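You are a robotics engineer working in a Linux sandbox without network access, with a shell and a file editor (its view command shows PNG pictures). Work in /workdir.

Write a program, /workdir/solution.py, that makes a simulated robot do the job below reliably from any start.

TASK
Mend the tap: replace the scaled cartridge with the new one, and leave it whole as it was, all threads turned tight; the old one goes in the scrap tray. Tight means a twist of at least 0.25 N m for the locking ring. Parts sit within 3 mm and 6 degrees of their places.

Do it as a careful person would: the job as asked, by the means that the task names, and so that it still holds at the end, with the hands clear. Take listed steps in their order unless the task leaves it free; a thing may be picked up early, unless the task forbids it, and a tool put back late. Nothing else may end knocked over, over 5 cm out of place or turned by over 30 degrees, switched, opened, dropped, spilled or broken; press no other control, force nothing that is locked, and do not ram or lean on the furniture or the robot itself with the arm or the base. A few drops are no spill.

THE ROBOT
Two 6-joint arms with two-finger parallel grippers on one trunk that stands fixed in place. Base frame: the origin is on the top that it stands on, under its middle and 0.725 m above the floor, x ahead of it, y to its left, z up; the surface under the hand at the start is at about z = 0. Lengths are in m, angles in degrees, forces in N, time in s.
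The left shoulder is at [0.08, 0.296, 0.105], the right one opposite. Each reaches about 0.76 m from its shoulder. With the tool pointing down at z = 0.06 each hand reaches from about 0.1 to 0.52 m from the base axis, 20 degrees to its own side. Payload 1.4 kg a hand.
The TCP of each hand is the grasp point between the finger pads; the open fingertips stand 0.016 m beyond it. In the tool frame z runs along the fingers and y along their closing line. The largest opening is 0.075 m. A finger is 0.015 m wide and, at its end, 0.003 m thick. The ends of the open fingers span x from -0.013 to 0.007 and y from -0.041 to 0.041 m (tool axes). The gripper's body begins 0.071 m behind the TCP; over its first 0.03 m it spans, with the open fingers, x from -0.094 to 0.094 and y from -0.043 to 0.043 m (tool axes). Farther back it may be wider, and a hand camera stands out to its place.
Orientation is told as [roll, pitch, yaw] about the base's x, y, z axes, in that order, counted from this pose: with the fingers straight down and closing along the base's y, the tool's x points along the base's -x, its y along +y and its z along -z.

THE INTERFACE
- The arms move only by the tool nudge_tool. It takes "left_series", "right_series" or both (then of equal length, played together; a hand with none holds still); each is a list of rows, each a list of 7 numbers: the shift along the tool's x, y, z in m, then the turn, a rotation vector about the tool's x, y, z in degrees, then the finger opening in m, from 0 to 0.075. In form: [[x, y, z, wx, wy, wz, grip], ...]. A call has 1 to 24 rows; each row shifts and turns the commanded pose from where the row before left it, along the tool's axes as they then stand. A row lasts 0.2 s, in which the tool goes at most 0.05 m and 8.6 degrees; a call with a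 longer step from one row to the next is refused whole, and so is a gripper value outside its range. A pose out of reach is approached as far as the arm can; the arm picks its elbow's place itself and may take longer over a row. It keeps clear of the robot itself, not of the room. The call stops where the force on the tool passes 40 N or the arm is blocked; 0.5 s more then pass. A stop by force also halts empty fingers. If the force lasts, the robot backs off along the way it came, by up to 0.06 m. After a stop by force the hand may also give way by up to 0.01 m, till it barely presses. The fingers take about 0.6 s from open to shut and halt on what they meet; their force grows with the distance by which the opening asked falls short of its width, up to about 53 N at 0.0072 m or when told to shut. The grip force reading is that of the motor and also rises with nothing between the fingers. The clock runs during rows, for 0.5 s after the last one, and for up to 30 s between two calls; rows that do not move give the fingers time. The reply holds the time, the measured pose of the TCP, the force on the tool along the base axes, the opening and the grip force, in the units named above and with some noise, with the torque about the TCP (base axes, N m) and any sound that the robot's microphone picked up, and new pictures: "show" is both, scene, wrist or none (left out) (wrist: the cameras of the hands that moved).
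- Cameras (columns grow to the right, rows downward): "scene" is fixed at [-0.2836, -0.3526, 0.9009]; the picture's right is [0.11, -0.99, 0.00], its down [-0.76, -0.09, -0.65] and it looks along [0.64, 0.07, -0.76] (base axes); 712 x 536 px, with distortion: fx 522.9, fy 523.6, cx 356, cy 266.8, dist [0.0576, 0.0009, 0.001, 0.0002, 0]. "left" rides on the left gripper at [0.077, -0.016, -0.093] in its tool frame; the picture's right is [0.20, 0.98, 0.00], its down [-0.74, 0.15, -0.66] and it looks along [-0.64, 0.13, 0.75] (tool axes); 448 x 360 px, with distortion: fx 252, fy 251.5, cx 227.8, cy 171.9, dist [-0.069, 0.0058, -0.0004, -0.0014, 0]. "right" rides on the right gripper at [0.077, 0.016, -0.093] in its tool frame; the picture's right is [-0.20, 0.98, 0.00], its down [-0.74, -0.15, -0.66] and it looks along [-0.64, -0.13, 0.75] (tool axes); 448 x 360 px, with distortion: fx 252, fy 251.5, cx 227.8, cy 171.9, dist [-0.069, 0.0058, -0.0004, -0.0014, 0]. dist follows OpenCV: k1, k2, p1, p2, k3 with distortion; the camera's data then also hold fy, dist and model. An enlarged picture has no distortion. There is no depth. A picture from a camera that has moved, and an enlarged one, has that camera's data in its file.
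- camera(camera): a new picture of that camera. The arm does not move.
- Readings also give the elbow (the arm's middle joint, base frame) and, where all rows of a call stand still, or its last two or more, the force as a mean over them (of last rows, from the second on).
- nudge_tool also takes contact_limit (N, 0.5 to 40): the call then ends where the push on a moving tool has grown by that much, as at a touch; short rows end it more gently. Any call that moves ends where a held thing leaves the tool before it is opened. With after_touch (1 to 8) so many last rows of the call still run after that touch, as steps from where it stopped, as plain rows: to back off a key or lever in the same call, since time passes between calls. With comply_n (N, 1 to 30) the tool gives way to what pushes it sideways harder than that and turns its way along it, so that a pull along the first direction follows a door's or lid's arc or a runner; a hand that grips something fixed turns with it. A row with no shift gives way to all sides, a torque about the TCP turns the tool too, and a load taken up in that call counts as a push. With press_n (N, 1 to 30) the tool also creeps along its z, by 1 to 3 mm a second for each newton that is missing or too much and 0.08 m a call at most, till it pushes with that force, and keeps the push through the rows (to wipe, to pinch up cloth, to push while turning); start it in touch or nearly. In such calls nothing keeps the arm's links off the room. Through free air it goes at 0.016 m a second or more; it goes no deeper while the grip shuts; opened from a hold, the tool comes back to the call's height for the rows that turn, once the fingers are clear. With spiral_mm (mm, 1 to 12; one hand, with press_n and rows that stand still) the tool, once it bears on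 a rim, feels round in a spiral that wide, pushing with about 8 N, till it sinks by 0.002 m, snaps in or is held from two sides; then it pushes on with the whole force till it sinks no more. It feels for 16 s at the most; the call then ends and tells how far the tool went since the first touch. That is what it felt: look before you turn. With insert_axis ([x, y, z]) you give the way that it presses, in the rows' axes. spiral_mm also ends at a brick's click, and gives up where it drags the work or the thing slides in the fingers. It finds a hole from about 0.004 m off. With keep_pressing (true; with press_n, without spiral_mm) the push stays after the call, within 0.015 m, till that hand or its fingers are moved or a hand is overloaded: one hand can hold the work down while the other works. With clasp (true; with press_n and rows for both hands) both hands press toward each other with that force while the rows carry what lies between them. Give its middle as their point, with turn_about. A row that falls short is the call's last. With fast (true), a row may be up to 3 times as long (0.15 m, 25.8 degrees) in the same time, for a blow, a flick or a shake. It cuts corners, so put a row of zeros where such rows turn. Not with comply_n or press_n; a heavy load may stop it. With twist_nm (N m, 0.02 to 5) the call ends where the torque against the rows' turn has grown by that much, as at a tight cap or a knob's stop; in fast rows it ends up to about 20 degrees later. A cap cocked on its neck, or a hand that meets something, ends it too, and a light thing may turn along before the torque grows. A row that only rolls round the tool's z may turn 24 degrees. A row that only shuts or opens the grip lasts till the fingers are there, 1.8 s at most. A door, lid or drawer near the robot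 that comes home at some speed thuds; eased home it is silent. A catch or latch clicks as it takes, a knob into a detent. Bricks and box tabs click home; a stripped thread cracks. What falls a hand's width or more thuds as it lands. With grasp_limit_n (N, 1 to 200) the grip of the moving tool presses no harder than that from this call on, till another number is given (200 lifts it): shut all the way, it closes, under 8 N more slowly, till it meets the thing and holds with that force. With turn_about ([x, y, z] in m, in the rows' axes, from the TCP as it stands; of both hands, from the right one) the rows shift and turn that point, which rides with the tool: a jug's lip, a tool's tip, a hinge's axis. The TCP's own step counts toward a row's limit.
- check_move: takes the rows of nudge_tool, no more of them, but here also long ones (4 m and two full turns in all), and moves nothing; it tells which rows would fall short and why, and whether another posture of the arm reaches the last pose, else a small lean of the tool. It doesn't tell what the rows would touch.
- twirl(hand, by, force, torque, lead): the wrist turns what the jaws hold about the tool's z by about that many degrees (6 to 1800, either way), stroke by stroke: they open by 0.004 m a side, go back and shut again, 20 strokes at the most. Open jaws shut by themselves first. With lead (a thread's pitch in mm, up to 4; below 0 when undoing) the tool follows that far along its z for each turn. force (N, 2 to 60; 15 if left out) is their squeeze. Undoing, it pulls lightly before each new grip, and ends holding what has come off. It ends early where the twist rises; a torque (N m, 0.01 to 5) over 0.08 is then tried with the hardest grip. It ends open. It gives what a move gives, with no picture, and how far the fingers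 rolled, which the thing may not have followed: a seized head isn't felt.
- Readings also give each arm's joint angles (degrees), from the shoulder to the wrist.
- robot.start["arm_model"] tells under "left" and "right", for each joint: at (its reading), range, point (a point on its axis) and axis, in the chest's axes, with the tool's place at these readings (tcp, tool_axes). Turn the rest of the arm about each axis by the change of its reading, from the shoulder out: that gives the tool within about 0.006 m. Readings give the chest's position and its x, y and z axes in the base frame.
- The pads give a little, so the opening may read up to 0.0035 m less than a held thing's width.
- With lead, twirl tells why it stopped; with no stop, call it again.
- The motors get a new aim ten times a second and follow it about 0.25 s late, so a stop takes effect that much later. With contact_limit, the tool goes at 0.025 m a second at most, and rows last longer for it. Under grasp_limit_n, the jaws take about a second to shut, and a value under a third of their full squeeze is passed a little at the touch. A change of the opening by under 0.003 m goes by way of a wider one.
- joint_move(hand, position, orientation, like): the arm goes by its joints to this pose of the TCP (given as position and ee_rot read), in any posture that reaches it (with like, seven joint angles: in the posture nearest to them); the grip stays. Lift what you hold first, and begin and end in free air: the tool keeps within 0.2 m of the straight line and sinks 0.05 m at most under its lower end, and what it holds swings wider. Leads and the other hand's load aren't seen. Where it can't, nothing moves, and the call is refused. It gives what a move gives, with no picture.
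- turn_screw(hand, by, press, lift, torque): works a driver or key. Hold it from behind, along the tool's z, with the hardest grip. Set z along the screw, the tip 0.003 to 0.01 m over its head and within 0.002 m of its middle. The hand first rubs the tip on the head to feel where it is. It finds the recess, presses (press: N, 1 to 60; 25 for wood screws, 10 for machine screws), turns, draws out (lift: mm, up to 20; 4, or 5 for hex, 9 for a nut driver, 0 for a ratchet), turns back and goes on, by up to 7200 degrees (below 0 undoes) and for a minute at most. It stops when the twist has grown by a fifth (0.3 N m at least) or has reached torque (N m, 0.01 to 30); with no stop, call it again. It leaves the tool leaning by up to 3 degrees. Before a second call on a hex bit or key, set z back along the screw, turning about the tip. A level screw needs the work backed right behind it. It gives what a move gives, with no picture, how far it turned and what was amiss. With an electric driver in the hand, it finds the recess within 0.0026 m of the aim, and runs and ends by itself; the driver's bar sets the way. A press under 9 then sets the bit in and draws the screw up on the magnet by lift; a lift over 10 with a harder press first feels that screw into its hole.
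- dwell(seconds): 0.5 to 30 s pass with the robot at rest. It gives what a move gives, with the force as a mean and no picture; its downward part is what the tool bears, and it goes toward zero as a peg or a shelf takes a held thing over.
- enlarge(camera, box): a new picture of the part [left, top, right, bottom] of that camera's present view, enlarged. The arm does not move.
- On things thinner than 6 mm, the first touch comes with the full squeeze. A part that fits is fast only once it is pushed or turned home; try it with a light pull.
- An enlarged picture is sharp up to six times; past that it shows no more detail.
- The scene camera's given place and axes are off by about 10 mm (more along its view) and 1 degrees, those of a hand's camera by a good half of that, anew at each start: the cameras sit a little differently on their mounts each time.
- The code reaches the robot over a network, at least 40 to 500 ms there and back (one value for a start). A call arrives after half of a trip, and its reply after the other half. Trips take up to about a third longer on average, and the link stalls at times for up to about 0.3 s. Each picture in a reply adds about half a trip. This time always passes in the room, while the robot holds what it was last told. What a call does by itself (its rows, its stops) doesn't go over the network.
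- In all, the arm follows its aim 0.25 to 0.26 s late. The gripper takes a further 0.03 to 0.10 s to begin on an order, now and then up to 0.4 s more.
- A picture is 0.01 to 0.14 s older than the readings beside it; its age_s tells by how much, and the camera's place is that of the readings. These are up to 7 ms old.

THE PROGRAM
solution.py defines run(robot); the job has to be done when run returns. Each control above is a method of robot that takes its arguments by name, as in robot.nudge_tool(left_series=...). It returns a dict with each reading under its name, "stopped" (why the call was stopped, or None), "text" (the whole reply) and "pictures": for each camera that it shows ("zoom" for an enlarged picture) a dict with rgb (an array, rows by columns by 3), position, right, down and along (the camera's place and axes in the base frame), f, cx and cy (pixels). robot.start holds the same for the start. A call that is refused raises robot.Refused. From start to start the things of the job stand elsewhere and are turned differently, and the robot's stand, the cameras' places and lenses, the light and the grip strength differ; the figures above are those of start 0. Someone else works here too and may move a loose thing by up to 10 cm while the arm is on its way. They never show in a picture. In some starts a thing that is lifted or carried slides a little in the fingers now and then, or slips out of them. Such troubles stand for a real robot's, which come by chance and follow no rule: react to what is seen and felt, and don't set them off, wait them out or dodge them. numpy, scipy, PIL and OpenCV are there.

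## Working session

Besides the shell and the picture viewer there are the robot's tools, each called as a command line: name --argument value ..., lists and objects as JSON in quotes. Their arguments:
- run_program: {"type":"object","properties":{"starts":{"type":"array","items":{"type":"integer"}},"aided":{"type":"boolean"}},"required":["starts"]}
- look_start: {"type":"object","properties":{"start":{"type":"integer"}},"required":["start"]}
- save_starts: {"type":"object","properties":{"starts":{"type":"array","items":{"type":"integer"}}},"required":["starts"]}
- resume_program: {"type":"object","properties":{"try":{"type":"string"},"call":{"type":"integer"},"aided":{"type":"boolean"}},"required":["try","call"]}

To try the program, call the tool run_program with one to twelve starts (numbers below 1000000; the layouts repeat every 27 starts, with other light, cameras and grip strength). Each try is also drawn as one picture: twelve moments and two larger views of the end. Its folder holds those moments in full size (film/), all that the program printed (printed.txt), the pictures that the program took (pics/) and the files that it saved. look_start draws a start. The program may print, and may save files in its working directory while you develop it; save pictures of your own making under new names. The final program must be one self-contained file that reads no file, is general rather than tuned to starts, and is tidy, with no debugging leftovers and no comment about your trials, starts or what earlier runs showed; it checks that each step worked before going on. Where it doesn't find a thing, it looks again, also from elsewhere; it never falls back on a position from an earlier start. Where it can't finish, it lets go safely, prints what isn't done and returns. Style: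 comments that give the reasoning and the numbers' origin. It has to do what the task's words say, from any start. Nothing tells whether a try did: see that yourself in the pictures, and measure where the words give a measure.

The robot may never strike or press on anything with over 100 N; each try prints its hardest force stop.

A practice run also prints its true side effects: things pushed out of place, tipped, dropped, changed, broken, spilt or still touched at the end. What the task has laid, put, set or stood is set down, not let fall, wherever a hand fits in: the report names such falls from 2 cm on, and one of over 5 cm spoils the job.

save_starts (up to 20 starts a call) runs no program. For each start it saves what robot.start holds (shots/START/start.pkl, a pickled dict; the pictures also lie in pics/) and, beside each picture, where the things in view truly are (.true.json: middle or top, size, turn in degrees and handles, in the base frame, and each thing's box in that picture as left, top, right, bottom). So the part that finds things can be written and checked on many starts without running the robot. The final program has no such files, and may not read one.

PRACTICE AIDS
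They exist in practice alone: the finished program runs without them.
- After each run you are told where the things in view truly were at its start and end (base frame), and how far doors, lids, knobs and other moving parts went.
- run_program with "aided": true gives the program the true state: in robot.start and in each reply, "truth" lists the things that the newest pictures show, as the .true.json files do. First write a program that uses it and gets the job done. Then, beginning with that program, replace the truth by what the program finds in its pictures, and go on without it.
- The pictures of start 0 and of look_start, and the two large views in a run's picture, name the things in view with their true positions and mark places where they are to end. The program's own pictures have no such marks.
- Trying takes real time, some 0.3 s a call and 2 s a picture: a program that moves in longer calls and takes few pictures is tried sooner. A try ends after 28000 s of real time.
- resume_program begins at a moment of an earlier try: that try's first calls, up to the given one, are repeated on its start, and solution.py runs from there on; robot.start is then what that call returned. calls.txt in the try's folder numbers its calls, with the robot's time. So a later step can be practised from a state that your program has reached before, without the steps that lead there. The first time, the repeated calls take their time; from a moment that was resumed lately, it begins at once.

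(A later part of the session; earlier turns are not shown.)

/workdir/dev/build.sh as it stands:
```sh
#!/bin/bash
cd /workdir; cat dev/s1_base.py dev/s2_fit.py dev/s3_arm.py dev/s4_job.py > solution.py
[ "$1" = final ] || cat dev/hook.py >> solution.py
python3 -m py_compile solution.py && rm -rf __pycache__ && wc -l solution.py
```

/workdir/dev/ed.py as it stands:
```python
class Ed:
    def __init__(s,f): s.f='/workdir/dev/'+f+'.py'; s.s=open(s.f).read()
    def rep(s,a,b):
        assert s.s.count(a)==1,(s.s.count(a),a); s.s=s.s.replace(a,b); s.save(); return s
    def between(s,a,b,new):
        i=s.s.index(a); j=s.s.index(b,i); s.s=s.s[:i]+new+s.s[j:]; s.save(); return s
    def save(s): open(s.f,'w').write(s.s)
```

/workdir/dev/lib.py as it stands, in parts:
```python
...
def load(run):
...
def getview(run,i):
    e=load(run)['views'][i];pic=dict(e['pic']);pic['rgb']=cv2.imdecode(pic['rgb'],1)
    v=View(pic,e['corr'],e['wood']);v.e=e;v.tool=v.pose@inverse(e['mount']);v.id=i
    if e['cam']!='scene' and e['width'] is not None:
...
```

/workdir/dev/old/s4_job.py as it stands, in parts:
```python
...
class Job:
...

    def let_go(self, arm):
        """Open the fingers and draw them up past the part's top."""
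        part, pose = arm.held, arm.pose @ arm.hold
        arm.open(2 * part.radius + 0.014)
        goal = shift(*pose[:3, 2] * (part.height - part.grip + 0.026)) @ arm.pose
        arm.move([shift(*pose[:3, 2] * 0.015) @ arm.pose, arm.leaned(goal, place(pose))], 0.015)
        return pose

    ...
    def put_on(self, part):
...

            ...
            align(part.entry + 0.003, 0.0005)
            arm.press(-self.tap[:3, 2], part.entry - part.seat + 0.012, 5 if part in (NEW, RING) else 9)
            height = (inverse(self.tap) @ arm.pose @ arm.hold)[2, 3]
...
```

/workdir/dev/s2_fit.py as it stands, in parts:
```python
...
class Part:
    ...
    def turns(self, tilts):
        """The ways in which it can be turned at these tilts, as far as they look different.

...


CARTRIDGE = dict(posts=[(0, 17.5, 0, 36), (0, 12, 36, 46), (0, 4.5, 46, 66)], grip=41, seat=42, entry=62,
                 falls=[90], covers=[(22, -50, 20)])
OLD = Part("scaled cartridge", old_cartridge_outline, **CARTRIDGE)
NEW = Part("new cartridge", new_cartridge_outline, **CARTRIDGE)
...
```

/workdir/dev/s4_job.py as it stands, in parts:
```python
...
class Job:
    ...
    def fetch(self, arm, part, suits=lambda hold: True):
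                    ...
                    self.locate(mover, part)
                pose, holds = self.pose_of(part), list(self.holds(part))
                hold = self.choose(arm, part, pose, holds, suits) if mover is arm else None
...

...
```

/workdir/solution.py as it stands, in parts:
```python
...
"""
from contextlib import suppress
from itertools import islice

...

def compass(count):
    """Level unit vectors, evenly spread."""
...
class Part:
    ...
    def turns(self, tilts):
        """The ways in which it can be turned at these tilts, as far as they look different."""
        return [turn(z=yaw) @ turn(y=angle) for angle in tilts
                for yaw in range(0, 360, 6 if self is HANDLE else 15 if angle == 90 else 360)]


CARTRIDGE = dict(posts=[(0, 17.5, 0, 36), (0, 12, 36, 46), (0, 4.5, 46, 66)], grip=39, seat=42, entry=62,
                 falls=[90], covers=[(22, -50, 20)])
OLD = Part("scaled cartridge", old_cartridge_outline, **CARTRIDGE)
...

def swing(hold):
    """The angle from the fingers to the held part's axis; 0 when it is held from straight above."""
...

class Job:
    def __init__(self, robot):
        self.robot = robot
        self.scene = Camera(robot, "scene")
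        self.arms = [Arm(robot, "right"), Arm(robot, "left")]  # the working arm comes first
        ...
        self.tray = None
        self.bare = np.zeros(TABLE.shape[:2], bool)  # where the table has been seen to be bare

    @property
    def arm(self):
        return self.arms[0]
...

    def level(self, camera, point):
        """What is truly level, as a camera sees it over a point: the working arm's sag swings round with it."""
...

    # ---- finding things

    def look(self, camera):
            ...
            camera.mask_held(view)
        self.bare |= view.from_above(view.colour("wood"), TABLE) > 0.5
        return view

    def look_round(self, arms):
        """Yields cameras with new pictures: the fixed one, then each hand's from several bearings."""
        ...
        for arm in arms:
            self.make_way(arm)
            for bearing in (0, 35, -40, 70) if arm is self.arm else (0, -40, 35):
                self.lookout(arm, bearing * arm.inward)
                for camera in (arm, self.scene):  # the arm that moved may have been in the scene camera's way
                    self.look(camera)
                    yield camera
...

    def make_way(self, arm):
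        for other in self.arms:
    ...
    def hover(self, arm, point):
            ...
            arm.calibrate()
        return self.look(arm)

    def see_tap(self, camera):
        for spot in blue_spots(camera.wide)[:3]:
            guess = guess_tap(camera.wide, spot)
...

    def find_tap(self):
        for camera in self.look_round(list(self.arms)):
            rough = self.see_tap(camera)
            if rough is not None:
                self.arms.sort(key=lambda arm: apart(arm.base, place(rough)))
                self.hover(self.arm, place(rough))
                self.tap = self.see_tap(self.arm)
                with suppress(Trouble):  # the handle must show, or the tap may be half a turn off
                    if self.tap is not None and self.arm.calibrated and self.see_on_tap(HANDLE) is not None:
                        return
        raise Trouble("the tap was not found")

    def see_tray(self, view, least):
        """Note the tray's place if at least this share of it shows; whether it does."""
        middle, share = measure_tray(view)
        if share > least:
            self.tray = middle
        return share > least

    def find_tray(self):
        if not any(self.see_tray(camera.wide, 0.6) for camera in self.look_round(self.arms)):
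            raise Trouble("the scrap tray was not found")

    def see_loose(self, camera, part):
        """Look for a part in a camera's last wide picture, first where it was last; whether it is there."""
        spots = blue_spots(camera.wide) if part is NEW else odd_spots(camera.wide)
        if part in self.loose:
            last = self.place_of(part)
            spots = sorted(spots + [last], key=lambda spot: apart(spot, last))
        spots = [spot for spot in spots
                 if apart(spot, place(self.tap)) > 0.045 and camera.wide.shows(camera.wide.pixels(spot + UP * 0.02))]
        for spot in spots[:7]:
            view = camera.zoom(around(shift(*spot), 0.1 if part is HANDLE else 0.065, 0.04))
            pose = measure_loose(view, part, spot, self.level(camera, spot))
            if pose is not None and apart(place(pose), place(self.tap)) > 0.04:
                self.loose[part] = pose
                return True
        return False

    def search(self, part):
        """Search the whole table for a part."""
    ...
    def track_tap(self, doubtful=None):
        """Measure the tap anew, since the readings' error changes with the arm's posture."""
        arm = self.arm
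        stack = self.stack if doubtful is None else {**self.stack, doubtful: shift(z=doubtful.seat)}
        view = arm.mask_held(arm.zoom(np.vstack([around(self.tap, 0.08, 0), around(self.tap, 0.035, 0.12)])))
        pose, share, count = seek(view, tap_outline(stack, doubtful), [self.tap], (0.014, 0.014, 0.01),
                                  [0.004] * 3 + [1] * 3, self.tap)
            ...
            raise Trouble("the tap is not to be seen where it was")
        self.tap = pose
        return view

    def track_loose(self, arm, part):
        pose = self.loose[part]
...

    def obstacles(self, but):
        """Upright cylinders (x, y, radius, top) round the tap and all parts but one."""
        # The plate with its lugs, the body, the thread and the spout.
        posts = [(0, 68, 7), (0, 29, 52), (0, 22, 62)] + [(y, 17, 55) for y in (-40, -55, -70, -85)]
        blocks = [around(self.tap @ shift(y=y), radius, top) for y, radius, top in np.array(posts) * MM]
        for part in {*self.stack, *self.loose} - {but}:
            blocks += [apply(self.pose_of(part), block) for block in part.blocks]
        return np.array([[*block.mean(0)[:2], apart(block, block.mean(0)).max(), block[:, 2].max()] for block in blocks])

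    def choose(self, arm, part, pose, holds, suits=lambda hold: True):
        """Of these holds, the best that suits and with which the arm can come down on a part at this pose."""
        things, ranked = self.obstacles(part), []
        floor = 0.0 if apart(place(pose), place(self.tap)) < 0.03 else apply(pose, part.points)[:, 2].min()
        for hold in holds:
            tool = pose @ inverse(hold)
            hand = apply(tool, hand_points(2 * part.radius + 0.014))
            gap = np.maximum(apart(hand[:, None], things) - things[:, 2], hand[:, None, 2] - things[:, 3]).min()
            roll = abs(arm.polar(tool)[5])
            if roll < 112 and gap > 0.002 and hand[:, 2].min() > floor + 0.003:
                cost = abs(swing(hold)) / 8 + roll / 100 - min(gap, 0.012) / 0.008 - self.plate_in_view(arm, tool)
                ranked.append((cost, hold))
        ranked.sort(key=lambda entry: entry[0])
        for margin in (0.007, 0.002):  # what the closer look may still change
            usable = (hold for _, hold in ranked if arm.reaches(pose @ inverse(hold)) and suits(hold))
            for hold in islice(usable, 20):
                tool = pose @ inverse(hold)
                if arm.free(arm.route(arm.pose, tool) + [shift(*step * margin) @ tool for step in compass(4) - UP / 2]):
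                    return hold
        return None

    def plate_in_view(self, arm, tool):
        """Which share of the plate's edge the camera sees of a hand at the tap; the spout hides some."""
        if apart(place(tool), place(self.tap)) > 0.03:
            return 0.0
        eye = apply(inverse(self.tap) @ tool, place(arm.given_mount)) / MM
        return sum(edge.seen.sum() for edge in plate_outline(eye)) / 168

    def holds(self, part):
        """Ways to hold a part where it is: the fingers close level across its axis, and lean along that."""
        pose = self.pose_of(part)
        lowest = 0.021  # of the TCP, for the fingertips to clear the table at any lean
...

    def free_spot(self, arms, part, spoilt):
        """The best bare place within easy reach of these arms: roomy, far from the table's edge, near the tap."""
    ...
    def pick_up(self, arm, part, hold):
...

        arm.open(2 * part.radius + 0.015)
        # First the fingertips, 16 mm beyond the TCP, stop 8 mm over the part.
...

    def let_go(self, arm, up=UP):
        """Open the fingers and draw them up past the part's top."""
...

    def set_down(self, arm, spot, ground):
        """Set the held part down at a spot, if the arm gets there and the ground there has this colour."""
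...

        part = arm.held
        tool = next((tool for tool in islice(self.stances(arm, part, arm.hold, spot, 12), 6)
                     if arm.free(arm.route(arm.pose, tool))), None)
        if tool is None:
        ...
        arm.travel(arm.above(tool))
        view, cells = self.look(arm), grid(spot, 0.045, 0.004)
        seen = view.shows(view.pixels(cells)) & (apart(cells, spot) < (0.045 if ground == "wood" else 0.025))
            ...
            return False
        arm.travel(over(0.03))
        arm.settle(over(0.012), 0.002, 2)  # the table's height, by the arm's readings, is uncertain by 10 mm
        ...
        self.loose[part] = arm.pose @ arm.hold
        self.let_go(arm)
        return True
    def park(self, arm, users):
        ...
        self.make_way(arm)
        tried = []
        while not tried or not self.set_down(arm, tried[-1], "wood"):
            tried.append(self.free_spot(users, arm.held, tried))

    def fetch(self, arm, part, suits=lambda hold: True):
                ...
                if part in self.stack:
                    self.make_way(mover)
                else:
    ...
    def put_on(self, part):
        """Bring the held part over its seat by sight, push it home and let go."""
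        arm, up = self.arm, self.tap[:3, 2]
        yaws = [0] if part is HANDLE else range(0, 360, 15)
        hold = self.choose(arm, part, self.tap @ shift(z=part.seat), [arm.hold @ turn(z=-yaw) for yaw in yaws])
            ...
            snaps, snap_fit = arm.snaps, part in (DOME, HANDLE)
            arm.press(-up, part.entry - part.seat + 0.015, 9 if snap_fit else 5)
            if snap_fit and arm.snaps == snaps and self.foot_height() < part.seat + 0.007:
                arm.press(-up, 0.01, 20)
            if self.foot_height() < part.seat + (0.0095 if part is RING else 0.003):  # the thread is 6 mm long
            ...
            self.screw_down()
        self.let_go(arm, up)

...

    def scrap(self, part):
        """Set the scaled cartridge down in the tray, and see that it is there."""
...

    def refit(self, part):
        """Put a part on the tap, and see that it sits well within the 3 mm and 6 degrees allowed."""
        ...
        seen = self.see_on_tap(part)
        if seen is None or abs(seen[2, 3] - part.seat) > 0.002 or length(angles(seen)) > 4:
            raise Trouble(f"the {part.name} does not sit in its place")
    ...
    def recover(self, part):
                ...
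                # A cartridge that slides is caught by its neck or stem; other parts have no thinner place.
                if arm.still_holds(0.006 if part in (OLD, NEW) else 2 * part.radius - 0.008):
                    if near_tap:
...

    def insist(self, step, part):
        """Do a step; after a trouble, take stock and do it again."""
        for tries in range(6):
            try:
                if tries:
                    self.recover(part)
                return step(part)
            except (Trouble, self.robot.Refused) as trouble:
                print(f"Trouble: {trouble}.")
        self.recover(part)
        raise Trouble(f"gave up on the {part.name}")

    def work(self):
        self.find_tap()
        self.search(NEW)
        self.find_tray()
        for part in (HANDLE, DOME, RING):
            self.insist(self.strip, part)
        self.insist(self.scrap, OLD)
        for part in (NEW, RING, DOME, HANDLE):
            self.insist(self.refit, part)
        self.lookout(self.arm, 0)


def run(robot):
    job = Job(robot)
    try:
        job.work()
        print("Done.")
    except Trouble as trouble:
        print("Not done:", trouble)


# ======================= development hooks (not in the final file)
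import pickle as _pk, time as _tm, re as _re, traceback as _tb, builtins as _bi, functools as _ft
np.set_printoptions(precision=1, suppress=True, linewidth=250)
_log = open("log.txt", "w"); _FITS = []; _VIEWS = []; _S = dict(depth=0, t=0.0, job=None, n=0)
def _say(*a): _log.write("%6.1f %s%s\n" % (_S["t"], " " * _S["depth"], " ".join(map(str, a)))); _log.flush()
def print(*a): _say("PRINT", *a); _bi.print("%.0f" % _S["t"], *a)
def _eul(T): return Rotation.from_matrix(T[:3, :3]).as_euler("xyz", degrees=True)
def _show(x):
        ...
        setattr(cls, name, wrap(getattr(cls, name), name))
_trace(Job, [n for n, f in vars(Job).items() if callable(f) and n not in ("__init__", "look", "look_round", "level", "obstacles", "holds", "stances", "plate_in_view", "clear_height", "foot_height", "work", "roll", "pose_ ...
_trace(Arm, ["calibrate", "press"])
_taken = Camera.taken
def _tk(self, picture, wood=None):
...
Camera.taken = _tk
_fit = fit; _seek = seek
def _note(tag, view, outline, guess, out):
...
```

```bash
cd /workdir; cat > /tmp/e.py <<'EOF'
exec(open('/workdir/dev/ed.py').read())
e=Ed('s4_job')
e.between('''def swing(hold):''','''class Job:''','')
e.between('''    def level(self, camera, point):''','''    # ---- finding things''','''    def at_tap(self, pose):
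        return apart(place(pose), place(self.tap)) < 0.035

    def nearest_arm(self, point):
        return min(self.arms, key=lambda arm: apart(arm.base, point))

''')
e.between('''        self.bare |= view''','''    def look_round''','''        self.bare |= camera.levelled().from_above(view.colour("wood"), TABLE) > 0.5
        return view

''')
e.rep('''            self.make_way(arm)
            for bearing in''','''            self.make_way(arm, arm.base)
            for bearing in''')
e.between('''    def make_way(self, arm):''','''    def see_tap''','''    def make_way(self, arm, point):
        """Draw the other hand in if it is near this point or swung across; else it is safest where it is."""
        other = self.arms[arm is self.arm]
        if apart(place(other.pose), point) < 0.25 or other.polar(other.pose)[0] * other.inward > 20:
            self.lookout(other, 0)

    def hover(self, arm, point, roll=0):
        """Look at a place from the height of travel; 6 cm short of it, it shows ahead of the fingertips."""
        self.make_way(arm, point)
        bearing, radius = arm.polar(shift(*point))[:2]
        for roll in (roll, -60 * arm.inward, 60 * arm.inward):
            pose = arm.above(arm.from_polar(bearing, np.clip(radius - 0.06, 0.12, 0.5), HIGH, 10, 0, roll))
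            if arm.free(arm.route(arm.pose, pose)):
                arm.travel(pose)
                break
        else:
            self.lookout(arm, np.clip(bearing, -75, 75))
        if not arm.held:
            arm.calibrate()
        self.look(arm)

''')
e.between('''    def find_tap(self):''','''    def see_loose''','''    def find_tap(self):
        """Find the tap, and measure it from close by until two looks agree on which way it faces."""
        for camera in self.look_round(list(self.arms)):
            seen = [self.see_tap(camera)]
            if seen[0] is None:
                continue
            self.arms.sort(key=lambda arm: apart(arm.base, place(seen[0])))
            for roll in (0, 50, -50):
                self.hover(self.arm, place(seen[0]), roll)
                self.tap = self.see_tap(self.arm)
                if self.tap is not None and self.arm.calibrated:
                    if any(length(angles(inverse(pose) @ self.tap)) < 30 for pose in seen):
                        return self.arm.note_level(self.tap)
                    seen.append(self.tap)
        raise Trouble("the tap was not found")

    def see_tray(self, camera):
        """Note the tray's place if most of it shows, and return whether it does. A corner gets a closer look."""
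        middle, share = measure_tray(camera.levelled())
        for _ in range(2):
            if 0.1 < share < 0.7:
                arm = self.nearest_arm(middle)
                self.hover(arm, middle)
                middle, share = measure_tray(arm.levelled())
        if share > 0.6:
            self.tray = middle
        return share > 0.6

    def find_tray(self):
        if not any(self.see_tray(camera) for camera in self.look_round(self.arms)):
            raise Trouble("the scrap tray was not found")

''')
e.rep('self.level(camera, spot))','camera.level(spot))')
e.between('''        view = arm.mask_held(arm.zoom(np.vstack([around(self.tap''','''        pose, share, count = seek''','''        blocks = [around(self.tap, 0.08, 0), around(self.tap, 0.035, 0.12)]
        if HANDLE in stack:
            blocks.append(apply(self.tap @ stack[HANDLE], HANDLE.points))
        view = arm.mask_held(arm.zoom(np.vstack(blocks)))
''')
e.rep('''        self.tap = pose
        return view
''','''        self.tap = pose
        arm.note_level(pose)
        return view
''')
e.rep('''        self.loose[part] = pose

    def track_held''','''        self.loose[part] = pose
        if arm is not self.arm and tilt(pose) < 15:  # the working arm has the tap as a better gauge
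            arm.note_level(pose)

    def track_held''')
e.between('''    def obstacles(self, but):''','''    def free_spot''','''    def obstacles(self, but):
        """Upright cylinders (x, y, radius, top) round the tap and all parts but one."""
        # The plate with its lugs, the body, the thread and the spout.
        posts = [(0, 68, 7), (0, 29, 52), (0, 22, 60)] + [(y, 17, 55) for y in (-40, -55, -70, -85)]
        blocks = [around(upright(self.tap) @ shift(y=y), radius, top) for y, radius, top in np.array(posts) * MM]
        for part in {*self.stack, *self.loose} - {but}:
            pose = self.righted(self.arm, part, self.pose_of(part))
            blocks += [apply(pose, block) for block in part.blocks]
        return np.array([[*block.mean(0)[:2], apart(block, block.mean(0)).max(), block[:, 2].max()] for block in blocks])

    def righted(self, arm, part, pose):
        """A part's pose against the true table: the arm's readings lean everything by up to 6 degrees."""
        if self.at_tap(pose):
            return upright(self.tap) @ inverse(self.tap) @ pose
        spot = apply(pose, part.middle) * [1, 1, 0]
        return part.resting(inverse(arm.level(spot)) @ frame(pose[:3, :3]), spot)

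    def choose(self, arm, part, pose, holds, suits=lambda hold: True):
        """Of these holds, the best that suits and with which the arm can come down on a part at this pose."""
        things, true, ranked = self.obstacles(part), self.righted(arm, part, pose), []
        view = arm.levelled()
        cluttered = 1 - view.colour("wood")
        for hold in holds:
            tool = true @ inverse(hold)
            hand = apply(tool, hand_points(part.width(hold) + 0.014))
            gap = np.maximum(apart(hand[:, None], things) - things[:, 2], hand[:, None, 2] - things[:, 3]).min()
            roll = abs(arm.polar(tool)[5])
            if roll < 112 and gap > 0.002 and hand[:, 2].min() > 0.003:
                cost = abs(swing(hold)) / 8 + (180 - tilt(tool)) / 40 + roll / 100 - min(gap, 0.012) / 0.008
                if self.at_tap(pose):  # the plate is the landmark, and the spout hides some of its 168 points
                    eye = apply(inverse(upright(self.tap)) @ tool, place(arm.mount)) / MM
                    cost -= sum(edge.seen.sum() for edge in plate_outline(eye)) / 168
                else:  # what is not bare table may be tall, as the leaflet is
                    cost += 6 * view.from_above(cluttered, apply(tool, BODY)[None] * [1, 1, 0]).mean()
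                ranked.append((cost, hold))
        ranked.sort(key=lambda entry: entry[0])
        for margin in (0.007, 0.002):  # what the closer look may still change
            usable = (hold for _, hold in ranked if arm.reaches(pose @ inverse(hold)) and suits(hold))
            for hold in islice(usable, 20):
                tool = pose @ inverse(hold)
                if arm.free(arm.route(arm.pose, tool) + [shift(*step * margin) @ tool for step in compass(4) - UP / 2]):
                    return hold
        return None

    def holds(self, part):
        """Ways to hold a part as it stands or lies, with the fingers closing level."""
        pose = self.pose_of(part)
        along = part.grip if tilt(pose) < 45 else min(part.grip, 0.024) if tilt(pose) < 135 else part.height - 0.021
        lowest = 0.021  # of the TCP, for the fingertips to clear the table at any lean
        yaws, leans = range(0, 360, 15), [turn(y=lean) for lean in range(-180, 180, 10)]
        if part is HANDLE and tilt(pose) < 45:  # beside the lever
            yaws = (60, 75, 90, 105, 120, 255, 270, 285)
        elif part is HANDLE and tilt(pose) > 135:  # along the lever and over it, to tip the handle about it
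            yaws, lowest = (0, 180), 0.027
        elif part is HANDLE:  # by the hub's foot and top
            along, lowest, leans = part.height / 2, 0.03, [turn(x=90), turn(x=-90)]
        point = apply(pose, UP * along)
        point[2] = max(point[2], apply(pose, part.points)[:, 2].min() + lowest)
        for yaw, lean in product(yaws, leans):
            axes = (pose @ turn(z=yaw) @ lean)[:3, :3] @ HANGING
            if axes[2, 2] < -np.cos(np.radians(MOST_LEAN + 5)) and abs(axes[2, 1]) < 0.2:
                yield inverse(frame(axes, point)) @ pose

    def stances(self, arm, part, hold, spot, slack):
        """Poses of the tool in which a part, held so, rests at a spot within slack degrees.

        It stands upright if the hand can lean far enough. Else it is turned a quarter of the
        way there, and laid across the arm's line, so that the next grip can lean either way.
        """
        rest = next(rest for rest in (0, 90, -90, 180, -180) if abs(rest - swing(hold)) < MOST_LEAN + 15)
        least = np.clip(rest - swing(hold), -MOST_LEAN, MOST_LEAN)
        leans = [turn(y=-lean) for lean in np.arange(least, min(least + slack, MOST_LEAN + 4) + 0.1, 4)]
        rolls = (90, -90, 0) if rest else (0, -45, 45, -90, 90)
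        if endwise(hold):  # the hub is left 35 degrees short of upright; it settles onto its foot from up to 54
            leans, rolls = [turn(x=np.copysign(55, hold[1, 2]))], (90, -90, 45, -45, 0)
        for lean, roll in product(leans, rolls):
            tool = arm.level(spot) @ turn(z=heading(spot - arm.base) + roll) @ lean @ frame(HANGING)
            tool = part.resting(frame((tool @ hold)[:3, :3]), spot) @ inverse(hold)
            if arm.reaches(tool) and arm.reaches(shift(z=0.012) @ tool):
                yield tool

''')
e.rep('arm.open(2 * part.radius + 0.015)','arm.open(part.width(hold) + 0.015)')
e.between('''    def let_go(self''','''    def set_down''','''    def let_go(self, arm):
        """Open the fingers and draw them back until their tips are 10 mm clear of the part."""
        part, hold = arm.held, arm.hold
        arm.open(part.width(hold) + 0.014)
        arm.rise(arm.pose[:3, 2] * (apply(hold, part.points)[:, 2].min() - 0.026), place(arm.pose @ hold), 0.015)

''')
e.between('''        view, cells = self.look(arm)''','''        arm.travel(over(0.03))''','''        self.look(arm)
        if not arm.levelled().ground_is(ground, spot, 0.045 if ground == "wood" else 0.025):
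            return False
''')
e.rep('''        self.make_way(arm)
        tried = []
        while not tried or not self.set_down(arm, tried[-1], "wood"):
            tried.append(self.free_spot(users, arm.held, tried))
''','''        tried = []
        while not tried or not self.set_down(arm, tried[-1], "wood"):
            tried.append(self.free_spot(users, arm.held, tried))
''')
e.rep('''        part = arm.held
        tool = next(''','''        part = arm.held
        self.make_way(arm, spot)
        tool = next(''')
e.rep('self.make_way(mover)','self.make_way(mover, place(self.tap))')
e.rep('''        self.let_go(arm, up)''','''        self.let_go(arm)''')
e.rep('''        arm, up = self.arm, self.tap[:3, 2]
''','''        arm = self.arm
''')
e.rep('arm.press(-up, part.entry','arm.press(-self.tap[:3, 2], part.entry')
e.rep('arm.press(-up, 0.01, 20)','arm.press(-self.tap[:3, 2], 0.01, 20)')
e.between('''    def scrap(self, part):''','''    def refit''','''    def in_tray(self, part):
        """Whether a loose part shows with the tray's red all round it."""
        arm = self.nearest_arm(self.place_of(part))
        self.locate(arm, part)
        points = apply(self.loose[part], part.points)
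        arm.wide.hide(points)
        return arm.wide.ground_is("red", self.place_of(part) + UP * points[:, 2].min(), 0.03)

    def scrap(self, part):
        """Set the scaled cartridge down in the tray, and see that it is there."""
        def aim():  # the tray's floor leaves over 30 mm of play; at the edge of the reach use a third of it
            inward = arm.base - self.tray
            return self.tray + unit(inward) * np.clip(length(inward) - 0.5, 0, 0.01) + UP * 0.004

        if part in self.loose and apart(self.place_of(part), self.tray) < 0.1 and self.in_tray(part):
            return
        arm = self.nearest_arm(self.tray)
        self.fetch(arm, part, lambda hold: any(True for _ in self.stances(arm, part, hold, aim(), 4)))
        self.hover(arm, self.tray)
        if not self.see_tray(arm):
            self.find_tray()
        if not self.set_down(arm, aim(), "red") or not self.in_tray(part):
            raise Trouble(f"the {part.name} is not in the tray")

''')
e.rep('''        if seen is None or abs(seen[2, 3] - part.seat) > 0.002 or length(angles(seen)) > 4:''','''        if seen is None or seen[2, 3] - part.seat > 0.0025 or length(angles(seen)) > 4:''')
e.rep('else 2 * part.radius - 0.008)','else arm.grasped - 0.008)')
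s=e.s;e.s=s[:s.index('    def insist')]+'''    def insist(self, step, part):
        """Do a step; after a trouble, take stock and do it again. Returns whether it is done."""
        troubles = Counter()
        while sum(troubles.values()) < 7 and max(troubles.values(), default=0) < 3:
            try:
                if troubles:
                    self.recover(part)
                step(part)
                return True
            except self.mishaps as trouble:
                print(f"Trouble: {trouble}.")
                troubles[str(trouble)] += 1
        self.recover(part)
        return False

    def work(self):
        self.find_tap()
        self.search(NEW)
        self.find_tray()
        for step, part in list(self.undone):
            if self.insist(step, part):
                self.undone.remove((step, part))
            elif part is not OLD or OLD in self.stack:  # a stray old cartridge need not leave the tap in pieces
                return

    def withdraw(self):
        """Lower whatever is still held onto what lies below it, and take the hands out of the way."""
        for arm in self.arms:
            with suppress(*self.mishaps):
                if arm.held:
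                    arm.press(-UP, 0.2, 5)
                    self.let_go(arm)
            with suppress(*self.mishaps):
                if arm is self.arm or arm.pose[2, 3] < 0.11:  # lower than it starts
                    self.lookout(arm, 0)


def run(robot):
    job = Job(robot)
    try:
        job.work()
    except job.mishaps as trouble:
        print(f"Trouble: {trouble}.")
    job.withdraw()
    for step, part in job.undone:
        print(f"Not done: {step.__name__} the {part.name}.")
    if not job.undone:
        print("The tap is mended.")
''';e.save()
e.rep('''        self.robot = robot
''','''        self.mishaps = (Trouble, robot.Refused)
''')
e.rep('''  # where the table has been seen to be bare
''','''  # where the table has been seen to be bare
        self.undone = [(self.strip, part) for part in (HANDLE, DOME, RING)] + [(self.scrap, OLD)]
        self.undone += [(self.refit, part) for part in (NEW, RING, DOME, HANDLE)]
''')
e=Ed('s1_base')
e.rep('from contextlib import suppress','from collections import Counter\nfrom contextlib import suppress')
e.rep('from itertools import islice','from itertools import islice, product')
e.rep('''def compass(count):''','''def upright(pose):
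    """The same pose, stood straight on the table."""
    return shift(*place(pose)[:2]) @ turn(z=heading(pose[:3, 0]))


def compass(count):''')
e=Ed('hook')
e.between('_taken = Camera.taken','_fit = fit;','''_vinit = View.__init__
def _vi(self, picture, wood=None): _vinit(self, picture, wood); self.picture = picture; self.id = -1
View.__init__ = _vi
def _shot(cls):
    f = cls.shoot
    def g(self, box=None):
        v = f(self, box)
        if cls is Camera and isinstance(self, Arm): return v
        v.id = len(_VIEWS); j = _S["job"]
        _VIEWS.append(dict(pic={k: (cv2.imencode(".jpg", x, [cv2.IMWRITE_JPEG_QUALITY, 96, cv2.IMWRITE_JPEG_SAMPLING_FACTOR, cv2.IMWRITE_JPEG_SAMPLING_FACTOR_444])[1] if k == "rgb" else x) for k, x in v.picture.items()}, pose=v.pose, wood=v.wood, cam=self.name, n=_S["n"], t=_S["t"], where=list(_S.get("stack", [])), truth=_S.get("truth"),
                       stack={p.name: T for p, T in j.stack.items()} if j else None, held=getattr(getattr(self, "held", None), "name", None), hold=getattr(self, "hold", None), tap=j.tap if j else None, sag=getattr(self, "sag", None),
                       width=getattr(self, "width", None), mount=getattr(self, "mount", np.eye(4))))
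        return v
    cls.shoot = g
_shot(Camera); _shot(Arm)
''')
e.rep('"level", "obstacles"','"righted", "at_tap", "nearest_arm", "obstacles"')
e=Ed('lib')
e.rep("v=View(pic,e['corr'],e['wood']);","v=View(pic,e['wood']);v.pose=e['pose'] if 'pose' in e else v.pose@e['corr'];")
EOF
python3 /tmp/e.py && dev/build.sh && python3 -m pyflakes solution.py 2>&1 | head
```

```text
1698 solution.py
python3.13: No module named pyflakes
```

```bash
cd /workdir; cat > /tmp/e.py <<'EOF'
exec(open('/workdir/dev/ed.py').read())
e=Ed('s4_job')
e.rep('''                if arm is self.arm or arm.pose[2, 3] < 0.11:  # lower than it starts
''','''                if arm.reply is not arm.robot.start:  # it has been at work
''')
EOF
python3 /tmp/e.py; cat > dev/u10.py <<'EOF'
exec(open('/workdir/dev/lib.py').read())
for f in ('s3_arm','s4_job'): exec(compile(open(f'/workdir/dev/{f}.py').read(),f,'exec'))
class R:
    class Refused(Exception): pass
    def __init__(s,n): s.start=pickle.load(open(f'/workdir/shots/{n}/start.pkl','rb'))
    def check_move(s,**k): return dict(text='ok')
j=Job(R(0));j.tap=shift(.301,-.124,0.004)@turn(3,-3)@turn(z=-60);a=j.arm;a.note_level(j.tap);j.tray=np.array([.4,-.45,0]);j.bare[:]=True
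for p in (HANDLE,DOME,RING,OLD):
    t=time.time();h=j.choose(a,p,j.pose_of(p),list(j.holds(p)));print(p.name,a.polar(j.pose_of(p)@inverse(h))*[1,1e3,1e3,1,1,1],swing(h),'%.1fs'%(time.time()-t));del j.stack[p]
spot=np.array([.3,-.35,0])
for p in (HANDLE,DOME,RING,NEW):
  for tl in [0]+p.falls:
    for k,turned in enumerate(p.turns([tl])[::7][:3]):
        j.loose={p:p.resting(a.level(spot)@turned,spot)};pose=j.loose[p]
        h=j.choose(a,p,pose,list(j.holds(p)))
        if h is None: print(p.name,tl,k,'NO HOLD');continue
        S=list(j.stances(a,p,h,np.array([.25,-.42,0]),12))
        print(p.name,tl,k,a.polar(pose@inverse(h))*[1,1e3,1e3,1,1,1],'sw %.0f'%swing(h),endwise(h),len(S),*([a.polar(S[0])*[1,1e3,1e3,1,1,1],'tilt %.0f'%tilt(inverse(a.level(np.array([.25,-.42,0])))@S[0]@h),'low %.0f'%(apply(S[0],hand_points(p.width(h)))[:,2].min()*1e3)] if S else []))
EOF
python3 dev/u10.py
```

```text
handle [ 35.9 290.3 114.7   4.2   0.7  -5.9] -0.0 0.4s
cover dome [ 36.  292.8  80.6   4.2   0.7  -6. ] -0.0 1.2s
locking ring [ 36.  292.8  79.6   4.2   0.7  -6. ] -0.0 1.2s
scaled cartridge [ 35.9 292.3  86.8   4.2   0.7  -6. ] -0.0 1.2s
handle 0 0 [-11.8 244.5  23.6   4.2   0.7 -63.2] sw 0 False 20 [-32.3 224.1  23.6   4.2   0.7   0. ] tilt 0 low 9
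handle 0 1 [-11.8 244.5  23.6   4.2   0.7 -21.2] sw 0 False 20 [-32.3 224.1  23.6   4.2   0.7   0. ] tilt 0 low 9
handle 0 2 [-11.8 244.5  23.6   4.2   0.7   5.8] sw -0 False 20 [-32.3 224.1  23.6   4.2   0.7   0. ] tilt 0 low 9
handle 90 0 [-11.8 245.2  30.    5.6  -6.2 -78.2] sw 90 True 2 [-33.5 221.2  26.8  49.2  36.8 -59.8] tilt 35 low 6
handle 90 1 [-11.8 245.2  30.    9.8  -3.5 -36.1] sw 90 True 2 [-33.6 221.3  26.8  49.2  36.8 -59.7] tilt 35 low 6
handle 90 2 [-11.8 245.2  30.   11.2   1.4   5.6] sw 90 True 2 [-33.8 221.1  26.8  49.1  37.  -59.6] tilt 35 low 6
handle -90 0 [-11.8 245.2  30.    5.6  -6.2 -78.2] sw -90 True 2 [-31.2 221.4  25.7  48.6 -35.8  58.7] tilt 35 low 5
handle -90 1 [-11.8 245.2  30.    9.8  -3.5 -36.1] sw 90 True 2 [-30.9 221.1  26.4  48.5 -36.   58.5] tilt 35 low 5
handle -90 2 [-11.8 245.2  30.   11.2   1.4   5.6] sw -90 True 2 [-30.8 221.1  27.   48.4 -36.   58.4] tilt 35 low 6
handle 180 0 [-11.8 244.6  27.   43.6   8.1   8.7] sw 140 False 11 [-29.2 225.   25.9   1.6 -39.5  85.9] tilt 100 low 11
handle 180 1 [-11.8 244.6  27.  -22.  -30.7  46.6] sw -140 False 2 [-32.4 212.4  24.7  44.2   0.5  -0.4] tilt 100 low 10
handle 180 2 [-11.8 244.6  27.   -0.7  40.4 -82.4] sw -140 False 2 [-32.2 212.4  24.4  44.2   0.4  -0.5] tilt 100 low 9
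cover dome 0 0 [-11.8 244.7  26.    4.2   0.7  -3.2] sw 0 False 20 [-32.3 224.3  26.    4.2   0.7  -0. ] tilt 0 low 11
cover dome 90 0 [-11.5 251.   30.  -24.4 -11.2   6.9] sw -60 False 12 [-30.8 224.9  28.7   3.3 -29.4  88.2] tilt 90 low 12
cover dome 90 1 [-10.5 242.5  28.7  17.5 -38.2 -57. ] sw 50 False 19 [-32.1 223.6  29.8 -26.6  27.7 -37.3] tilt 10 low 14
cover dome 90 2 [-12.7 240.7  29.1  32.7  30.9  32. ] sw 50 False 19 [-32.1 223.6  29.8 -26.6  27.7 -37.3] tilt 10 low 14
cover dome 180 0 [-11.8 245.   23.  -35.8   2.6  -2.1] sw -140 False 3 [-31.5 224.8  31.8   3.6 -39.4 -91. ] tilt 100 low 15
locking ring 0 0 [-11.8 244.5  23.8   4.2   0.7  -3.2] sw 0 False 20 [-32.3 224.1  23.8   4.2   0.7   0. ] tilt 0 low 9
locking ring 90 0 [-11.4 254.   26.4 -24.4 -11.1   6.8] sw -60 False 12 [-30.  225.   25.2   2.9 -29.5  87.3] tilt 90 low 9
locking ring 90 1 [ -9.9 241.3  25.   17.  -38.4 -57.8] sw 50 False 20 [-32.3 222.6  27.5 -35.8   0.5   0.4] tilt 10 low 13
locking ring 90 2 [-13.2 238.6  25.1  32.4  31.2  32.4] sw 50 False 20 [-32.3 222.6  27.5 -35.8   0.5   0.4] tilt 10 low 13
locking ring 180 0 [-11.8 244.6  22.8 -35.8   2.6  -2. ] sw -140 False 2 [-32.3 216.8  27.   44.2   0.5  -0.4] tilt 100 low 12
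new cartridge 0 0 [-11.9 243.5  42.2   4.2   0.7  -3.2] sw 0 False 20 [-32.4 223.1  42.2   4.2   0.7   0. ] tilt 0 low 27
new cartridge 90 0 NO HOLD
new cartridge 90 1 [-10.5 242.5  21.   10.5   3.6 -64.7] sw 90 False 12 [-33.8 224.   20.7   4.2   0.8  91.5] tilt 90 low 5
new cartridge 90 2 [-12.7 240.7  21.   -0.6   5.9  43. ] sw 90 False 12 [-33.8 224.4  20.4   4.2   0.8  91.5] tilt 90 low 5
```

```bash
cd /workdir; cat > /tmp/e.py <<'EOF'
exec(open('/workdir/dev/ed.py').read())
e=Ed('s4_job')
e.rep('''    def holds(self, part):
        """Ways to hold a part as it stands or lies, with the fingers closing level."""
        pose = self.pose_of(part)
''','''    def holds(self, arm, part):
        """Ways to hold a part as it stands or lies, with the fingers closing level."""
        pose = self.righted(arm, part, self.pose_of(part))
''')
e.rep('''        point[2] = max(point[2], apply(pose, part.points)[:, 2].min() + lowest)''','''        point[2] = max(point[2], lowest)''')
e.rep('list(self.holds(part))','list(self.holds(mover, part))')
e=Ed('s2_fit')
e.between('''        """The ways in which it can be turned''','''

CARTRIDGE =''','''        """The ways in which it can be turned at these tilts, as far as they look different."""
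        if self is not HANDLE:
            return [turn(z=yaw) @ turn(y=angle) for angle in tilts for yaw in range(0, 360, 15 if angle == 90 else 360)]
        # On its side the handle rolls 8 degrees, until the lever's edge lies on the table too.
        return [turn(z=yaw) @ turn(y=angle) @ turn(z=8 * np.sin(np.radians(angle)))
                for angle in tilts for yaw in range(0, 360, 6)]
''')
EOF
python3 /tmp/e.py; sed -i 's/j.holds(p)/j.holds(a,p)/' dev/u10.py; python3 dev/u10.py | grep -E "new|handle -?90"; python3 dev/u8.py 2>&1 | cut -c1-90 | head -12; dev/build.sh
```

```text
handle 90 0 [-11.8 244.7  29.5   5.6  -6.2 -78.1] sw 90 True 2 [-33.5 221.2  26.1  49.3  36.7 -59.8] tilt 35 low 5
handle 90 1 [-11.8 244.7  29.3   9.8  -3.5 -36.1] sw -90 True 2 [-33.5 221.2  26.1  49.3  36.7 -59.8] tilt 35 low 5
handle 90 2 [-11.8 244.7  28.8  11.2   1.4   5.7] sw -90 True 2 [-33.5 221.2  26.1  49.3  36.7 -59.8] tilt 35 low 5
handle -90 0 [-11.8 244.7  30.6   5.6  -6.2 -78.1] sw 90 True 2 [-31.1 221.2  26.4  48.6 -35.8  58.6] tilt 35 low 5
handle -90 1 [-11.8 244.7  29.3   9.8  -3.5 -36.1] sw -90 True 2 [-31.1 221.2  26.4  48.6 -35.8  58.6] tilt 35 low 5
handle -90 2 [-11.8 244.7  28.8  11.2   1.4   5.7] sw 90 True 2 [-31.1 221.2  26.4  48.6 -35.8  58.6] tilt 35 low 5
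new cartridge 0 0 [-11.9 243.5  42.2   4.2   0.7  -3.2] sw 0 False 20 [-32.4 223.1  42.2   4.2   0.7   0. ] tilt 0 low 27
new cartridge 90 0 [-11.5 250.8  22.7 -25.3  -5.2  10.3] sw -60 False 12 [-30.8 224.6  21.2   3.3 -29.4  88.2] tilt 90 low 6
new cartridge 90 1 [-10.5 242.3  21.2  23.9 -34.9 -58.3] sw 50 False 19 [-32.7 226.   28.1 -26.9  27.4 -36.6] tilt 10 low 13
new cartridge 90 2 [-12.8 240.5  21.7  36.   26.5  34.9] sw 50 False 19 [-32.7 226.   28.1 -26.9  27.4 -36.6] tilt 10 low 13
015_start12 0.93 1.00 [-4.8  6. ] [5.7 5. ] [14.  11.4 -2.4] 0.76/47 [ 1.5  1.4 69.8] [0.5
015_start13 0.96 0.94 [11.8 -0.4] [ 2.2 -4.9] [ 0.8  8.9 -7.3] 0.85/35 [ -0.4   0.8 152.4]
015_start15 0.85 0.83 [ 9.6 -3.1] [ 5.5 -3.2] [ 2.  -6.3  5.7] 0.86/43 [ -1.2   0.8 121.7]
015_start17 0.94 0.94 [1.5 0.1] [-4.  -3.4] [ 18.2   3.5 -18.9] 0.87/52 [ -0.2  -0.9 151.9
015_start18 0.96 0.92 [ 5.8 -4.9] [0.8 0.1] [12.7 -1.4 -6.4] 0.84/49 [-1.7  0.6 61.5] [-1.
015_start20 0.92 0.89 [ -5.9 -12.8] [ -5.9 -10.3] [ -3.9 -20.4   5.1] 0.84/46 [-0.7 -0.5 9
015_start22 0.81 0.90 [-16.1   3.9] [0.1 5.1] [-12.8   6.    8. ] 0.84/48 [  2.5  -0.9 133
015_start23 0.97 0.99 [ 1.  -5.8] [ 2.  -7.8] [ 3.7  4.3 -9.5] 0.63/45 [-0.3  1.7 25.2] [0
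015_start24 1.14 1.03 [  9.2 -18.7] [-1.4 -2. ] [ -1.7   6.1 -16.7] 0.91/60 [-4.9 -0.5 21.
015_start6 0.97 0.97 [3.7 2.2] [-0.8 -2.6] [ 19.5  11.6 -17.3] 0.82/46 [ 0.6  1.3 -4.9] [ 
015_start8 0.75 0.82 [-15.3   9.6] [2.1 3.6] [-11.7   3.9  -1.7] 0.85/44 [ 0.  -0.1 82.6] 
[55.09, 22.03, 3.03] med 0.110
1698 solution.py
```

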